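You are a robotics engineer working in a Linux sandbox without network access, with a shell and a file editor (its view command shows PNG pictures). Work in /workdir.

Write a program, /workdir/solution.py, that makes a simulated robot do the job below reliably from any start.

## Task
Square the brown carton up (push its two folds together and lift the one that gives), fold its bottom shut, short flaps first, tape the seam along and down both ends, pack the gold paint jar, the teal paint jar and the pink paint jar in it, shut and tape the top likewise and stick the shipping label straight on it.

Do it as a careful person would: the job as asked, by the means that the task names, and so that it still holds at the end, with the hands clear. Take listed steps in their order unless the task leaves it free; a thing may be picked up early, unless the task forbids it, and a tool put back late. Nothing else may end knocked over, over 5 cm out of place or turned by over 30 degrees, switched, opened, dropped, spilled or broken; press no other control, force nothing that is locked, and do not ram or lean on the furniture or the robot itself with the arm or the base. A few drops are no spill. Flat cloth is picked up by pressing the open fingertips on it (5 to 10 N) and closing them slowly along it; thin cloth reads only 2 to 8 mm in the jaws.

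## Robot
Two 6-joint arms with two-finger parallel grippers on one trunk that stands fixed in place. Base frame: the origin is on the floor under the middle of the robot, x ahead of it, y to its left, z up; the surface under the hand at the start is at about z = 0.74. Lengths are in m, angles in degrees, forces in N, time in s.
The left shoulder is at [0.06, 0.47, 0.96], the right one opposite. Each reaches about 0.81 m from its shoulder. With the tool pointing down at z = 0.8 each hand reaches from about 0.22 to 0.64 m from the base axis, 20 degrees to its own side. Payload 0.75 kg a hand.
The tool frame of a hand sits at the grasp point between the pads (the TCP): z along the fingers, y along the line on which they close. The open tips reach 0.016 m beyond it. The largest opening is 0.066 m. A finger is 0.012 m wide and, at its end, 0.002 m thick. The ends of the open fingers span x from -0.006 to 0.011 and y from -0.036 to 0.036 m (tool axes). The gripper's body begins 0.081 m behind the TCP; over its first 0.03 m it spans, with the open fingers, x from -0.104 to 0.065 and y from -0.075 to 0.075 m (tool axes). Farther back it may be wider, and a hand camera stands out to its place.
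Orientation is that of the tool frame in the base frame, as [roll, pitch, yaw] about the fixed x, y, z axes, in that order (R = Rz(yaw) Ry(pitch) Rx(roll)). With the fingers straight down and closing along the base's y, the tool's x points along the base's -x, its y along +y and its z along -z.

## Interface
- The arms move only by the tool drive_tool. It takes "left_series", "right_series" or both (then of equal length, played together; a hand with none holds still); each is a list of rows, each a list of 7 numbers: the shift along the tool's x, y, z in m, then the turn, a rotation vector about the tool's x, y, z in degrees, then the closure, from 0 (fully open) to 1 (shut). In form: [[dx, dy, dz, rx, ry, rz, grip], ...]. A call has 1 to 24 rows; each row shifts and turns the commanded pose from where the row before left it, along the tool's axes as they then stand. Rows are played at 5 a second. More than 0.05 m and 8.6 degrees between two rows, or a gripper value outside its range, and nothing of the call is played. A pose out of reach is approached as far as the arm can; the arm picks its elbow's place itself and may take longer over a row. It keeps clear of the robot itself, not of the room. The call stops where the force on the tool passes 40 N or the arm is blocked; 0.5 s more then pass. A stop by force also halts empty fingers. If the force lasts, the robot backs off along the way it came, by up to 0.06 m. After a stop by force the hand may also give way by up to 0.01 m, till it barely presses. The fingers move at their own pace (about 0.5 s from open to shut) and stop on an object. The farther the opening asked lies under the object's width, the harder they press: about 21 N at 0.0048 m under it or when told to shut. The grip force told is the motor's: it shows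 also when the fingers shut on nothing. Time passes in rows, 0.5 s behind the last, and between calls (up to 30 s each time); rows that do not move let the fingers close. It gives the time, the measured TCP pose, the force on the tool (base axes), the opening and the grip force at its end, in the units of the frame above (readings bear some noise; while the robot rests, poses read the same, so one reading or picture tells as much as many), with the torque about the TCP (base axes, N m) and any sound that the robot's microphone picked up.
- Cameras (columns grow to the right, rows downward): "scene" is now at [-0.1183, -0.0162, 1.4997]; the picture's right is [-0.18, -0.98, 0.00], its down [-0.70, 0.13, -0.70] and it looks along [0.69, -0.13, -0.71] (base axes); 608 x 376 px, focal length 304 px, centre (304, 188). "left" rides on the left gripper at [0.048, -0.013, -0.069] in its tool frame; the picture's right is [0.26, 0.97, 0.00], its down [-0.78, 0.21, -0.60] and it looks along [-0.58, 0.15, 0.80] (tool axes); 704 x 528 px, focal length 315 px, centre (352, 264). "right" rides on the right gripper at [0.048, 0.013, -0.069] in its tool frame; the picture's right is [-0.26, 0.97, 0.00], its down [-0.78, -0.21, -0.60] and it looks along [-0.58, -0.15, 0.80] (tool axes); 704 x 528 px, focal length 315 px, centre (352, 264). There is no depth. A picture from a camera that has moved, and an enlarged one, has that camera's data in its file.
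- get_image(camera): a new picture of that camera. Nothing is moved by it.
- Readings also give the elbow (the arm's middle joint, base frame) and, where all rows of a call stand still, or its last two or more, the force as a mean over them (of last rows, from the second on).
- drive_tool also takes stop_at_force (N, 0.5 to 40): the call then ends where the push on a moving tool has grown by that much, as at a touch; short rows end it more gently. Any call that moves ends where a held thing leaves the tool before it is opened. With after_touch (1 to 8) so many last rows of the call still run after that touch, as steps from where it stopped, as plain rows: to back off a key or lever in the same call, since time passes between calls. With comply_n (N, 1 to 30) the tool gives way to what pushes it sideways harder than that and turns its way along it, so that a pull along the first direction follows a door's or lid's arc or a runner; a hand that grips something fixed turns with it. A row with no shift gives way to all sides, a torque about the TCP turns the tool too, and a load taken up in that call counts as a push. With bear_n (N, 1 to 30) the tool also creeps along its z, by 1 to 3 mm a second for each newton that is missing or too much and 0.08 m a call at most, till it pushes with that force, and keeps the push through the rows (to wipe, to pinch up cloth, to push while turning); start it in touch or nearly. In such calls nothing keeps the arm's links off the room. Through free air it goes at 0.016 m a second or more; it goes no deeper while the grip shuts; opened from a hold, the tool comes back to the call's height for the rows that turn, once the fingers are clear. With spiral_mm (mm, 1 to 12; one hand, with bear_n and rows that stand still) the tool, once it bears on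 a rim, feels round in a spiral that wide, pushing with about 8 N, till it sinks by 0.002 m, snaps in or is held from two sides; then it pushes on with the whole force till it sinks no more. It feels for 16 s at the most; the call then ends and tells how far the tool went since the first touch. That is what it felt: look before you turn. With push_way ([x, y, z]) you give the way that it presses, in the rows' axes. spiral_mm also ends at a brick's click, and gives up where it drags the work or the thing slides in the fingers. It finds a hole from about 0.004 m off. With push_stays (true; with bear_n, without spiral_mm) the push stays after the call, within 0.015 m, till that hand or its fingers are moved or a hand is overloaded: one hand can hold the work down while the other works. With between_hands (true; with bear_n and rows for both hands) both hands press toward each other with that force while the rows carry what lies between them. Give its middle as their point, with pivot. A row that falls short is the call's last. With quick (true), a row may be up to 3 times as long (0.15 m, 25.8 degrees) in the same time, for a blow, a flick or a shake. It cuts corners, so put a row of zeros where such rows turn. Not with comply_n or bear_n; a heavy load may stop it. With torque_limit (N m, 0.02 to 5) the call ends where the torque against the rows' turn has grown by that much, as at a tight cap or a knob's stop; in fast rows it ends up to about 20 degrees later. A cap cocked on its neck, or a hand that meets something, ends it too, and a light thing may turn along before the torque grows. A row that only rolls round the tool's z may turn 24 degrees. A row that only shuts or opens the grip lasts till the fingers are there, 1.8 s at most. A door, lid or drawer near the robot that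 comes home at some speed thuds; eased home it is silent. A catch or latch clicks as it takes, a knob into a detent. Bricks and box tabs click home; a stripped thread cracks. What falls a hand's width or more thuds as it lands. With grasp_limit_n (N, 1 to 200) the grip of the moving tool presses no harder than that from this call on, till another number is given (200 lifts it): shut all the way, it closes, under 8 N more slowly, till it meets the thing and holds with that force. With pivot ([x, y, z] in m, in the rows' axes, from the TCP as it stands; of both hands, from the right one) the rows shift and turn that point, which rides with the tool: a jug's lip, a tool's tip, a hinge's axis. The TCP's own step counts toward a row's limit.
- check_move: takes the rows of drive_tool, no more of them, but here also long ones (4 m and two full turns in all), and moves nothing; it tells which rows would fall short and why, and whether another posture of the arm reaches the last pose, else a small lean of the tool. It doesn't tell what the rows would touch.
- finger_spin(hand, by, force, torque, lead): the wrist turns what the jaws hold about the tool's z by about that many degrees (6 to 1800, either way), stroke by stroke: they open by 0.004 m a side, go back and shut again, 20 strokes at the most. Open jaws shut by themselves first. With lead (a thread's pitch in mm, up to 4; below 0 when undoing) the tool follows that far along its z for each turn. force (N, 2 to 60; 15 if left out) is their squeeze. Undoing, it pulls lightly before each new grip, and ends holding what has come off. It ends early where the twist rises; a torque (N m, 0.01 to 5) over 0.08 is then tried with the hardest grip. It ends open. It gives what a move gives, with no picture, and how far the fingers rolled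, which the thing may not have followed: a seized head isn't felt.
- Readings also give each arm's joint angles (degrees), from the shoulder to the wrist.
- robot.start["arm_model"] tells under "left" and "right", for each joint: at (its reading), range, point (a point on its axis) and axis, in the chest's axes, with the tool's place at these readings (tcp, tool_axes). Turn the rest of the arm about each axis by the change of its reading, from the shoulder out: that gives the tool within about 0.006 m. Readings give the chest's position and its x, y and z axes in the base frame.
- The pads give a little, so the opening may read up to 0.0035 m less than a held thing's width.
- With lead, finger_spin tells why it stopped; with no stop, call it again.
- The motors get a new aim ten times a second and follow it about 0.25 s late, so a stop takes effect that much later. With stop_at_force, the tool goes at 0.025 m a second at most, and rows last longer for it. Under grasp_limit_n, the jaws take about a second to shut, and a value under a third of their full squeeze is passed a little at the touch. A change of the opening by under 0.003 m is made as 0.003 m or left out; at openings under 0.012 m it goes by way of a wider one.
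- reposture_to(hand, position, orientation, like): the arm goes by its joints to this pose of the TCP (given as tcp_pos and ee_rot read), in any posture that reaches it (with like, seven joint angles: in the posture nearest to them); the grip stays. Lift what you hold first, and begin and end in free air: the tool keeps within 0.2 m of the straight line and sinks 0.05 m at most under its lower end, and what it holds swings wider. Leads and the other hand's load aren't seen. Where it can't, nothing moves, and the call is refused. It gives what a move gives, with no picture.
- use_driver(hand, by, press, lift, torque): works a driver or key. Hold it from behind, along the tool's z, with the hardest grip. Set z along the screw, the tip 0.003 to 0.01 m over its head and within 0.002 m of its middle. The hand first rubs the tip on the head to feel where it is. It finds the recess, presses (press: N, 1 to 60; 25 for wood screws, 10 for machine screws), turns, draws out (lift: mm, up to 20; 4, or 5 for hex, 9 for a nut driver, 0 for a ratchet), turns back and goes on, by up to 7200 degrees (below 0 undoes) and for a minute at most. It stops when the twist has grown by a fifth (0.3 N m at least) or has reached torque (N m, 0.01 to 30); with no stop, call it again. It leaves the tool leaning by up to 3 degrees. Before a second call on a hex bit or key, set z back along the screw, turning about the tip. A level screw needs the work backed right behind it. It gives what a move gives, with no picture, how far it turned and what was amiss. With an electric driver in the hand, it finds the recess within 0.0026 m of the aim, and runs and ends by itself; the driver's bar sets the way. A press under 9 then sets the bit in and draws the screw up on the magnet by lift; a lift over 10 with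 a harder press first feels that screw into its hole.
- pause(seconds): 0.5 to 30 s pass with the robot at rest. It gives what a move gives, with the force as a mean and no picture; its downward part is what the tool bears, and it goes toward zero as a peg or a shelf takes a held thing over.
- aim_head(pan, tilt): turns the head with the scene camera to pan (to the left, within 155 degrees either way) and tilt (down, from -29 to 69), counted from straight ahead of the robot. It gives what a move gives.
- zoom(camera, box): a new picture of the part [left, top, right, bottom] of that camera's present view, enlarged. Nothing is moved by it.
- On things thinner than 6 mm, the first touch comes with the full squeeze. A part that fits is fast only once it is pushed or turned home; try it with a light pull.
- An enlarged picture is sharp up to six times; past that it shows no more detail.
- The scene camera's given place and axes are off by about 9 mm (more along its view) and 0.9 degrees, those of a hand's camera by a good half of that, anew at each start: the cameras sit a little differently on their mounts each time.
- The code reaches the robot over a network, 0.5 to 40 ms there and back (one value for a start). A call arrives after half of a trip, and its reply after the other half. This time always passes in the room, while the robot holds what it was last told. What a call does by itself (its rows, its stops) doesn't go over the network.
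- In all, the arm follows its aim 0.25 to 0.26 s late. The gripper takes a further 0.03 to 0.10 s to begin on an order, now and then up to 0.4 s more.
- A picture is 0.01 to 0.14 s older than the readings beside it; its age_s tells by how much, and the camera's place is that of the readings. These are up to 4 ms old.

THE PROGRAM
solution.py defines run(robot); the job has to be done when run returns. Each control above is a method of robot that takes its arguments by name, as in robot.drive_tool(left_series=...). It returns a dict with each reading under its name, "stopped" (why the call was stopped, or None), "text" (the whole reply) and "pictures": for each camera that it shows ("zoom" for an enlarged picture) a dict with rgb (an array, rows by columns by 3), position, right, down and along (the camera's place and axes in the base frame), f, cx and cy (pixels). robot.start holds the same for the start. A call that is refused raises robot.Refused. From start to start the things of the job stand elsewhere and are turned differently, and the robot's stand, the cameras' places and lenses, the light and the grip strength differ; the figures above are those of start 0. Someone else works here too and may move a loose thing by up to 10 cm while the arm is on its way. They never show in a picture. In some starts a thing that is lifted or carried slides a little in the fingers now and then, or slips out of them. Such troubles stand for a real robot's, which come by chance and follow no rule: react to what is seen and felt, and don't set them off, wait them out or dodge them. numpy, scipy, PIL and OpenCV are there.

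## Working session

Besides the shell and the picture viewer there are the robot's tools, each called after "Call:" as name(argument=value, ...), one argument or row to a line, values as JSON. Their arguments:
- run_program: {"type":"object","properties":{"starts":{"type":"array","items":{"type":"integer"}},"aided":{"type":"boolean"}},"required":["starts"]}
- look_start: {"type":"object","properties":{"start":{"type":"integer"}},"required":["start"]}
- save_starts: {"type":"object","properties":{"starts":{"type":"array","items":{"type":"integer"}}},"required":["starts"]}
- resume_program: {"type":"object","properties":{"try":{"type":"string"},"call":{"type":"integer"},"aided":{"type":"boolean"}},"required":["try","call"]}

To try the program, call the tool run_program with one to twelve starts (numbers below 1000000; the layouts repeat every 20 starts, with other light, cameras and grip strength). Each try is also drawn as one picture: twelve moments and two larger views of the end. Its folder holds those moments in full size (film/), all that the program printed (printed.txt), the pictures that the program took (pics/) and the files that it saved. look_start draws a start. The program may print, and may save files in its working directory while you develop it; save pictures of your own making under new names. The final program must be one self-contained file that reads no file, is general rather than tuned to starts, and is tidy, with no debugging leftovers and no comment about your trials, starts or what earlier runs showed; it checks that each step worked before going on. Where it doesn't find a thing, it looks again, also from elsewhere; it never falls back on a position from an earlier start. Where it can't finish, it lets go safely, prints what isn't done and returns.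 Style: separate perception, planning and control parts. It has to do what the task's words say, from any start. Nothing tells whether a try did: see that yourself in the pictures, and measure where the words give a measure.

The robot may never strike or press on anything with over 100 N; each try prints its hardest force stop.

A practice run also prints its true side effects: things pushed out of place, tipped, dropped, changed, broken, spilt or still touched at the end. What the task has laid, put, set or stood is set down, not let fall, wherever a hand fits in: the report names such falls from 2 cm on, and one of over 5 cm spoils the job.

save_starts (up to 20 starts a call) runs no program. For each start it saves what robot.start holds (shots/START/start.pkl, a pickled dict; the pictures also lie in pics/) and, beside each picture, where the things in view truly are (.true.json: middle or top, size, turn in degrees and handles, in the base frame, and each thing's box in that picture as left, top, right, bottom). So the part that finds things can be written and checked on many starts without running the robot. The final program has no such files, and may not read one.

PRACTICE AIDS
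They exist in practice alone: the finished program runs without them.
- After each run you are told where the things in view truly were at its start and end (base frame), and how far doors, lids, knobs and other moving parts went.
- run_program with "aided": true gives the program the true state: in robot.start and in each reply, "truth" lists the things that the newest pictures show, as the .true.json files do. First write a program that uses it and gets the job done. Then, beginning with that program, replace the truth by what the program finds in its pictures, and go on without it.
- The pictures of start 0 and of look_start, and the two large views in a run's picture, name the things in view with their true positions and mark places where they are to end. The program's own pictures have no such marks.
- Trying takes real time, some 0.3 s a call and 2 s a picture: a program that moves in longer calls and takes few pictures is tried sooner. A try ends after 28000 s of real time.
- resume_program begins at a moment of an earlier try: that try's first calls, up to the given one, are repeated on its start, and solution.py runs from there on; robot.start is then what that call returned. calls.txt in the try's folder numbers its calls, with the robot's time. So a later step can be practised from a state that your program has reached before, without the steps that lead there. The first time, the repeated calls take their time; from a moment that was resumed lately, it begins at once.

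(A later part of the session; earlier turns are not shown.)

```bash
cd /workdir && ls && wc -l src/*.py dev/*.py tools/*
```

```text
__pycache__
dev
pics
runs
shots
solution.py
src
start0
tools
v
  183 src/a_geom.py
  150 src/b_control.py
   56 src/z_dev.py
  196 dev/common.py
  123 dev/lib.py
   35 dev/opening.py
   24 dev/run.py
   14 dev/x.py
    2 tools/b.sh
   19 tools/common.py
   35 tools/dry.py
   21 tools/fr.py
    2 tools/last.sh
   10 tools/layouts.py
    4 tools/m.sh
   17 tools/mont.py
    3 tools/s.sh
    3 tools/show.sh
  897 total
```

```bash
cd /workdir && cat src/a_geom.py src/b_control.py src/z_dev.py
```

```text
import cv2
import numpy as np
from scipy import ndimage, optimize
from scipy.spatial.transform import Rotation

# =====================================================================================================
# Geometry
# =====================================================================================================

UP = np.array([0.0, 0.0, 1.0])


def vec(*parts):
    return np.array(parts, float)


def sin(degrees):
    return np.sin(np.radians(degrees))


def cos(degrees):
    return np.cos(np.radians(degrees))


def atan(y, x):
    return np.degrees(np.arctan2(y, x))


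def norm(v):
    return float(np.linalg.norm(v))


def unit(v):
    return np.asarray(v, float) / norm(v)


def wrap(degrees, period=360):
    return (degrees + period / 2) % period - period / 2


def turn(rotation_vector):
    """Rotation matrix of a rotation vector in degrees."""
    return Rotation.from_rotvec(np.radians(rotation_vector)).as_matrix()


def turn_of(matrix):
    return np.degrees(Rotation.from_matrix(matrix).as_rotvec())


def rx(degrees):
    return turn((degrees, 0, 0))


def ry(degrees):
    return turn((0, degrees, 0))


def rz(degrees):
    return turn((0, 0, degrees))


def axes(z, y=None, x=None):
    """Axes with the given z, and with y or x as near to the given one as that allows."""
    z = unit(z)
    if y is None:
        y = np.cross(z, x)
    x = unit(np.cross(y, z))
    return np.column_stack([x, np.cross(z, x), z])


class Pose:
    """A place and axes; also a frame in which points and other poses are given."""

    def __init__(self, p, R=np.eye(3)):
        self.p, self.R = np.array(p, float), np.array(R, float)

    def __matmul__(self, other):
        if isinstance(other, Pose):
            return Pose(self @ other.p, self.R @ other.R)
        return self.p + np.asarray(other, float) @ self.R.T

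    def inverse(self):
        return Pose(-self.R.T @ self.p, self.R.T)

    def shifted(self, *shift):
        return Pose(self.p + np.ravel(shift), self.R)

    def toward(self, other, share):
        return Pose(self.p + share * (other.p - self.p), self.R @ turn(share * turn_of(self.R.T @ other.R)))

    @property
    def yaw(self):
        return atan(self.R[1, 0], self.R[0, 0])


# ----- the arms ---------------------------------------------------------------------------------------

HANDS = ("left", "right")
SIDE = {"left": 1, "right": -1}
UPPER_ARM, FOREARM, HAND, ELBOW_OFFSET = 0.3059, 0.3, 0.1997, 11.31
JOINT_RANGE = np.array([[-175, 175], [-104, 70], [2, 178], [-175, 175], [-105, 126], [-175, 175]], float)


def shoulder(hand):
    return vec(0.06, 0.47 * SIDE[hand], 0.96)


def tool_at(hand, joints):
    """Forward kinematics."""
    swing, lift, elbow, twist, bend, roll = joints
    s = -SIDE[hand]
    forearm = rz(s * swing) @ ry(lift + elbow - 90)
    wrist = shoulder(hand) + rz(s * swing) @ ry(lift + ELBOW_OFFSET) @ UP * UPPER_ARM + forearm[:, 0] * FOREARM
    R = forearm @ rx(s * twist) @ ry(bend) @ rx(s * roll) @ ry(90)
    return Pose(wrist + R[:, 2] * HAND, R)


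def joints_for(hand, pose):
    """Inverse kinematics with the elbow up; None where the pose is out of reach."""
    s = -SIDE[hand]
    wrist = pose.p - pose.R[:, 2] * HAND - shoulder(hand)
    swing, out, reach = atan(wrist[1], wrist[0]), norm(wrist[:2]), norm(wrist)
    if not 0.05 < reach < UPPER_ARM + FOREARM - 1e-4:
        return None
    inner = np.degrees(np.arccos((UPPER_ARM ** 2 + reach ** 2 - FOREARM ** 2) / (2 * UPPER_ARM * reach)))
    lean = atan(out, wrist[2]) - inner
    pitch = atan(UPPER_ARM * cos(lean) - wrist[2], out - UPPER_ARM * sin(lean))
    M = (rz(swing) @ ry(pitch)).T @ pose.R @ ry(-90)
    bend = np.degrees(np.arccos(np.clip(M[0, 0], -1, 1)))
    lift = lean - ELBOW_OFFSET
    return vec(s * swing, lift, pitch + 90 - lift, s * atan(M[1, 0], -M[2, 0]), bend, s * atan(M[0, 1], M[0, 2]))


def within_reach(hand, pose):
    """The pose itself, or the nearest one with the same axes that the arm reaches."""
    wrist = pose @ (0, 0, -HAND) - shoulder(hand)
    return pose.shifted(-unit(wrist) * max(0.0, norm(wrist) - (UPPER_ARM + FOREARM - 0.006)))


def flip_wrist(joints):
    """The other posture of the wrist for the same pose."""
    return wrap(joints * vec(1, 1, 1, 1, -1, 1) + vec(0, 0, 0, 180, 0, 180))


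def between(poses, step=0.02, swing=5.0):
    """The poses with more of them in between."""
    path = [poses[0]]
    for first, second in zip(poses, poses[1:]):
        way = first.inverse() @ second
        count = int(np.ceil(max(norm(way.p) / step, norm(turn_of(way.R)) / swing, 1e-9)))
        path += [first.toward(second, (k + 1) / count) for k in range(count)]
    return path


def wrist_travel(hand, first, second):
    """Degrees that the forearm would twist between two poses at its fastest pace; it whirls near a straight wrist."""
    twists = [joints_for(hand, within_reach(hand, first.toward(second, k / 4)))[3] for k in range(5)]
    return 4 * np.abs(wrap(np.diff(twists), 180)).max()


def joint_room(hand, *poses, flipped=False):
    """Degrees to the nearest joint limit along the poses, played one after another; negative where the arm can't.

    The wrist has two postures for each pose, and keeps the one that it begins in.
    """
    room, last = 180.0, None
    for pose in between(poses):
        joints = joints_for(hand, pose)
        if joints is None:
            return -99.0
        joints = flip_wrist(joints) if flipped else joints
        last = joints if last is None else last + wrap(joints - last)
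        room = min(room, np.minimum(last - JOINT_RANGE[:, 0], JOINT_RANGE[:, 1] - last).min())
    return float(room)


def posture_for(hand, pose, *path):
    """Joints for the pose from which the path can be played, with the forearm twisted little if that will do."""
    poses = [within_reach(hand, each) for each in (pose, *path)]
    joints = joints_for(hand, poses[0])
    options = [(min(joint_room(hand, *poses, flipped=flipped), 20) - abs(option[3]) / 30, option)
               for flipped, option in ((False, joints), (True, flip_wrist(joints)))]
    return max(options, key=lambda scored: scored[0])[1]
# =====================================================================================================
# Control
# =====================================================================================================

OPEN, SHUT = 0.0, 1.0
FULL_OPENING = 0.066
FINGERTIP = vec(0.002, 0, 0.016)
EASING = (0.015, 0.006, 0.002)


class Trouble(Exception):
    """A step did not work."""


def closure(opening):
    return 1 - opening / FULL_OPENING


def tip_at(point, R):
    """The tool's pose that puts the middle of the fingertips at the point."""
    return Pose(np.asarray(point) - R @ FINGERTIP, R)


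class Arm:
    """Turns wanted poses into rows. Each joint is led by its friction and its sag, so that it gets there."""

    def __init__(self, name, pose, grip):
        self.name, self.grip, self.trim = name, grip, np.zeros(6)
        self.restart(pose)

    def restart(self, pose):
        self.want = self.sent = pose
        self.joints, self.way = joints_for(self.name, within_reach(self.name, pose)), np.zeros(6)

    def led(self, pose):
        """What to ask for so that the tool comes to rest at the pose."""
        joints = joints_for(self.name, within_reach(self.name, pose))
        out = norm((pose @ (0, 0, -0.1) - shoulder(self.name))[:2])
        friction = vec(0.14, 0.12 + 2.1 * out, 0.46, 0.18, 0.25, 0.2)
        sag = vec(0, 3.35 * out - 0.27, 0.42, 0, 0, 0)
        return tool_at(self.name, joints + self.way * friction - sag - self.trim)

    def row_to(self, pose, grip):
        joints = joints_for(self.name, within_reach(self.name, pose))
        self.way = np.clip(self.way + wrap(joints - self.joints) / 0.15, -1, 1)
        step = self.sent.inverse() @ self.led(pose)
        shift, rotation = step.p, turn_of(step.R)
        share = min(1, 0.049 / max(norm(shift), 1e-9), 8.5 / max(norm(rotation), 1e-9))
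        self.sent = self.sent @ Pose(share * shift, turn(share * rotation))
        self.want, self.joints, self.grip = pose, joints, grip
        return [float(x) for x in (*(share * shift), *(share * rotation), grip)]

    def learn_trim(self, measured):
        joints = joints_for(self.name, within_reach(self.name, measured))
        self.trim = np.clip(self.trim + 0.8 * wrap(joints - self.joints), -2.5, 2.5)
        self.joints = joints


class Control:
    """Moves the hands through poses in the base frame."""

    def __init__(self, robot):
        self.robot, self.reading = robot, robot.start
        self.arms = {hand: Arm(hand, self.pose(hand), OPEN) for hand in HANDS}

    def call(self, name, **arguments):
        reply = getattr(self.robot, name)(**arguments)
        if "left_tcp_pos" in reply:
            self.reading = reply
        return reply

    def pose(self, hand):
        R = Rotation.from_euler("xyz", self.reading[hand + "_ee_rot"], degrees=True).as_matrix()
        return Pose(self.reading[hand + "_tcp_pos"], R)

    def want(self, hand):
        return self.arms[hand].want

    def opening(self, hand):
        return self.reading[hand + "_width"]

    def move(self, step=0.03, swing=6.0, **arguments):
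        """left, right: a pose, a closure or a list of these; both lists are played together, entry by entry.

        Other arguments go to drive_tool. Tells whether the move ran to its end.
        """
        paths = {hand: arguments.pop(hand) for hand in HANDS if hand in arguments}
        paths = {hand: path if isinstance(path, list) else [path] for hand, path in paths.items()}
        now = {hand: (self.want(hand), self.arms[hand].grip) for hand in paths}
        rows, last = [], max(map(len, paths.values())) - 1
        for index in range(last + 1):
            goal, count, size = {}, 1, 0
            for hand, path in paths.items():
                entry, (pose, grip) = path[min(index, len(path) - 1)], now[hand]
                goal[hand] = (entry, grip) if isinstance(entry, Pose) else (pose, entry)
                way = pose.inverse() @ goal[hand][0]
                count = max(count, int(np.ceil(max(norm(way.p) / step, norm(turn_of(way.R)) / swing) - 1e-6)))
                size = max(size, norm(way.p) + 0.003 * norm(turn_of(way.R)))
                count = max(count, int(np.ceil(wrist_travel(hand, pose, goal[hand][0]) / 9)))
            shares = [(k + 1) / count for k in range(count)]
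            if index == last:
                shares[-1:] = [1 - left / size for left in EASING if left < 0.7 * size / count] + [1]
            rows += [{hand: (now[hand][0].toward(pose, share), grip) for hand, (pose, grip) in goal.items()}
                     for share in shares]
            now = goal
        for first in range(0, len(rows), 24):
            series = {hand + "_series": [self.arms[hand].row_to(*row[hand]) for row in rows[first:first + 24]]
                      for hand in paths}
            reply = self.call("drive_tool", **series, **arguments)
            for hand in paths:
                arm = self.arms[hand]
                if reply["stopped"]:
                    arm.restart(self.pose(hand))
                elif f"{hand} hand out of reach" in reply["text"]:
                    arm.want, arm.sent = self.pose(hand), arm.led(self.pose(hand))
            if reply["stopped"]:
                return False
        return True

    def settle(self, *hands, tolerance=0.003, rounds=2):
        """In free air: takes out what is left between the wanted and the read pose."""
        for _ in range(rounds):
            off = [hand for hand in hands if norm(self.pose(hand).p - self.want(hand).p) > tolerance]
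            if not off:
                return
            for hand in off:
                self.arms[hand].learn_trim(self.pose(hand))
            self.move(**{hand: self.want(hand) for hand in off})

    def reposture(self, hand, pose, *path):
        """Goes by the joints to the pose, in a posture from which the path can be played."""
        like = np.insert(posture_for(hand, pose, *path), 2, 0)
        pose = within_reach(hand, pose)
        orientation = Rotation.from_matrix(pose.R).as_euler("xyz", degrees=True)
        self.call("reposture_to", hand=hand, position=pose.p.tolist(), orientation=orientation.tolist(),
                  like=like.tolist())
        self.arms[hand].restart(pose)

    def joints(self, hand):
        """The joints of the wanted pose, in the posture that the arm is in."""
        read = np.delete(self.reading[hand + "_joint angles"], 2)
        joints = joints_for(hand, within_reach(hand, self.want(hand)))
        return min((joints, flip_wrist(joints)), key=lambda option: norm(wrap(option - read)))

    def glide(self, hand, pose, *path, **arguments):
        """Goes to the pose with the joints turning evenly, into a posture from which the path can be played."""
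        first, last = self.joints(hand), posture_for(hand, pose, *path)
        count = int(np.ceil(np.abs(last - first).max() / 5 + 1e-9))
        way = [tool_at(hand, first + (last - first) * (k + 1) / count) for k in range(count - 1)]
        return self.move(**{hand: way + [pose]}, **arguments)

# ---------------- development harness (not part of the final program) ----------------
import pickle, os, json, time, traceback
np.set_printoptions(precision=4, suppress=True, linewidth=200)
_LOG = open('log.txt', 'w')
def log(*a): print(*a, file=_LOG, flush=True)
class Spy:
    """wraps robot: counts calls, keeps truth, logs"""
    def __init__(s, robot):
        s._r = robot; s.start = robot.start; s.Refused = robot.Refused; s.n = 0; s.T = {}; s.fresh = {}; s.c = None; s.upd(robot.start); s.tag = ''
    def upd(s, r):
        if r.get('truth'):
            s.fresh = {t['name']: t for t in r['truth']}; s.T.update(s.fresh)
    def __getattr__(s, name):
        def f(**kw):
            r = getattr(s._r, name)(**kw); s.n += 1; s.upd(r)
            if name in ('drive_tool', 'reposture_to') and s.c is not None:
                for h in HANDS:
                    if h + '_series' in kw:
                        p = np.array(r[h + '_tcp_pos']); w = s.c.want(h); R = Rotation.from_euler('xyz', r[h + '_ee_rot'], degrees=True).as_matrix()
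                        log(f"#{s.n} t={r['time_s']} {h[0]} p={np.round(p,3)} e={np.round((p-w.p)*1000).astype(int)} r={np.round(turn_of(R@w.R.T)).astype(int)} F={np.round(r[h+'_ft_force']).astype(int)} w={r[h+'_width']} g={r[h+'_gripper_force']:.0f} room={joint_room(h,w):.0f}")
                extra = [l for l in r['text'].split('\n') if 'joints allow' not in l and 'stops so far' not in l and 'mean force' not in l and l.split(':')[0].replace('left_','').replace('right_','') not in ('stopped','time_s','tcp_pos','ee_rot','ft_force','ft_torque','width','gripper_force','joint angles','elbow','chest position','chest axes','head pan, tilt')]
                if r['stopped'] or any(extra): log('   !!', r['stopped'], extra)
            return r
        return f
    def carton(s, tag=''):
        o = []; fl = []
        for n, t in s.fresh.items():
            if n == 'brown carton': o.insert(0, f"C{t['centre']} yaw{t['yaw']} tilt{t['tilt']}")
            elif n.startswith('brown carton') and 'now' in t:
                k = ''.join(w[0] for w in n.split()[2:])
                if abs(t['now']) > .7: fl.append(k + f"={t['now']:.0f}")
            elif n != 'brown carton inside' and n.startswith('brown carton') or 'tape' in n and 'gun' not in n: o.append(str(t))
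        log('   TRUTH', tag, ' '.join(o + sorted(fl)))
def project(p, X):
    d = np.asarray(X, float) - p['position']; z = d @ p['along']
    return np.stack([p['cx'] + p['f'] * (d @ p['right']) / z, p['cy'] + p['f'] * (d @ p['down']) / z], -1)
class Dev:
    def __init__(s, robot, state=None):
        s.spy = Spy(robot); s.c = Control(s.spy); s.spy.c = s.c; s.view = robot.start['pictures'].get('scene'); s.v = {}
        if state:
            d = pickle.load(open(state, 'rb')); s.spy.n = d['n']; s.view = d['view']; s.v = d['v']; s.spy.T = {**d['T'], **s.spy.T}
            for h in HANDS:
                a = s.c.arms[h]
                for k, v in d['arms'][h].items(): setattr(a, k, Pose(*v) if k in ('want', 'sent') else v)
    def save(s, name):
        arms = {h: {k: ((v.p, v.R) if isinstance(v, Pose) else v) for k, v in vars(a).items()} for h, a in s.c.arms.items()}
        view = {k: v for k, v in s.view.items() if k != 'rgb'}
        pickle.dump(dict(j={h: np.delete(s.c.reading[h + '_joint angles'], 2) for h in HANDS}, n=s.spy.n, view=view, v=s.v, arms=arms, T=s.spy.T), open(f'st_{name}.pkl', 'wb')); log(f'=== saved {name} at call {s.spy.n}')
    def aim(s, pan, tilt):
        s.c.call('aim_head', pan=pan, tilt=tilt); s.view = s.pic('scene')
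    def pic(s, cam): return s.c.call('get_image', camera=cam)['pictures'][cam]
    def zoom(s, X, half):
        p = s.view; u, v = project(p, X); w = half * p['f'] / ((np.asarray(X) - p['position']) @ p['along']); H, W = 376, 608; hh = w * H / W
        u = np.clip(u, w, W - w); v = np.clip(v, hh, H - hh)
        return s.c.call('zoom', camera='scene', box=[int(u - w), int(v - hh), int(u + w), int(v + hh)])['pictures']['zoom']
```

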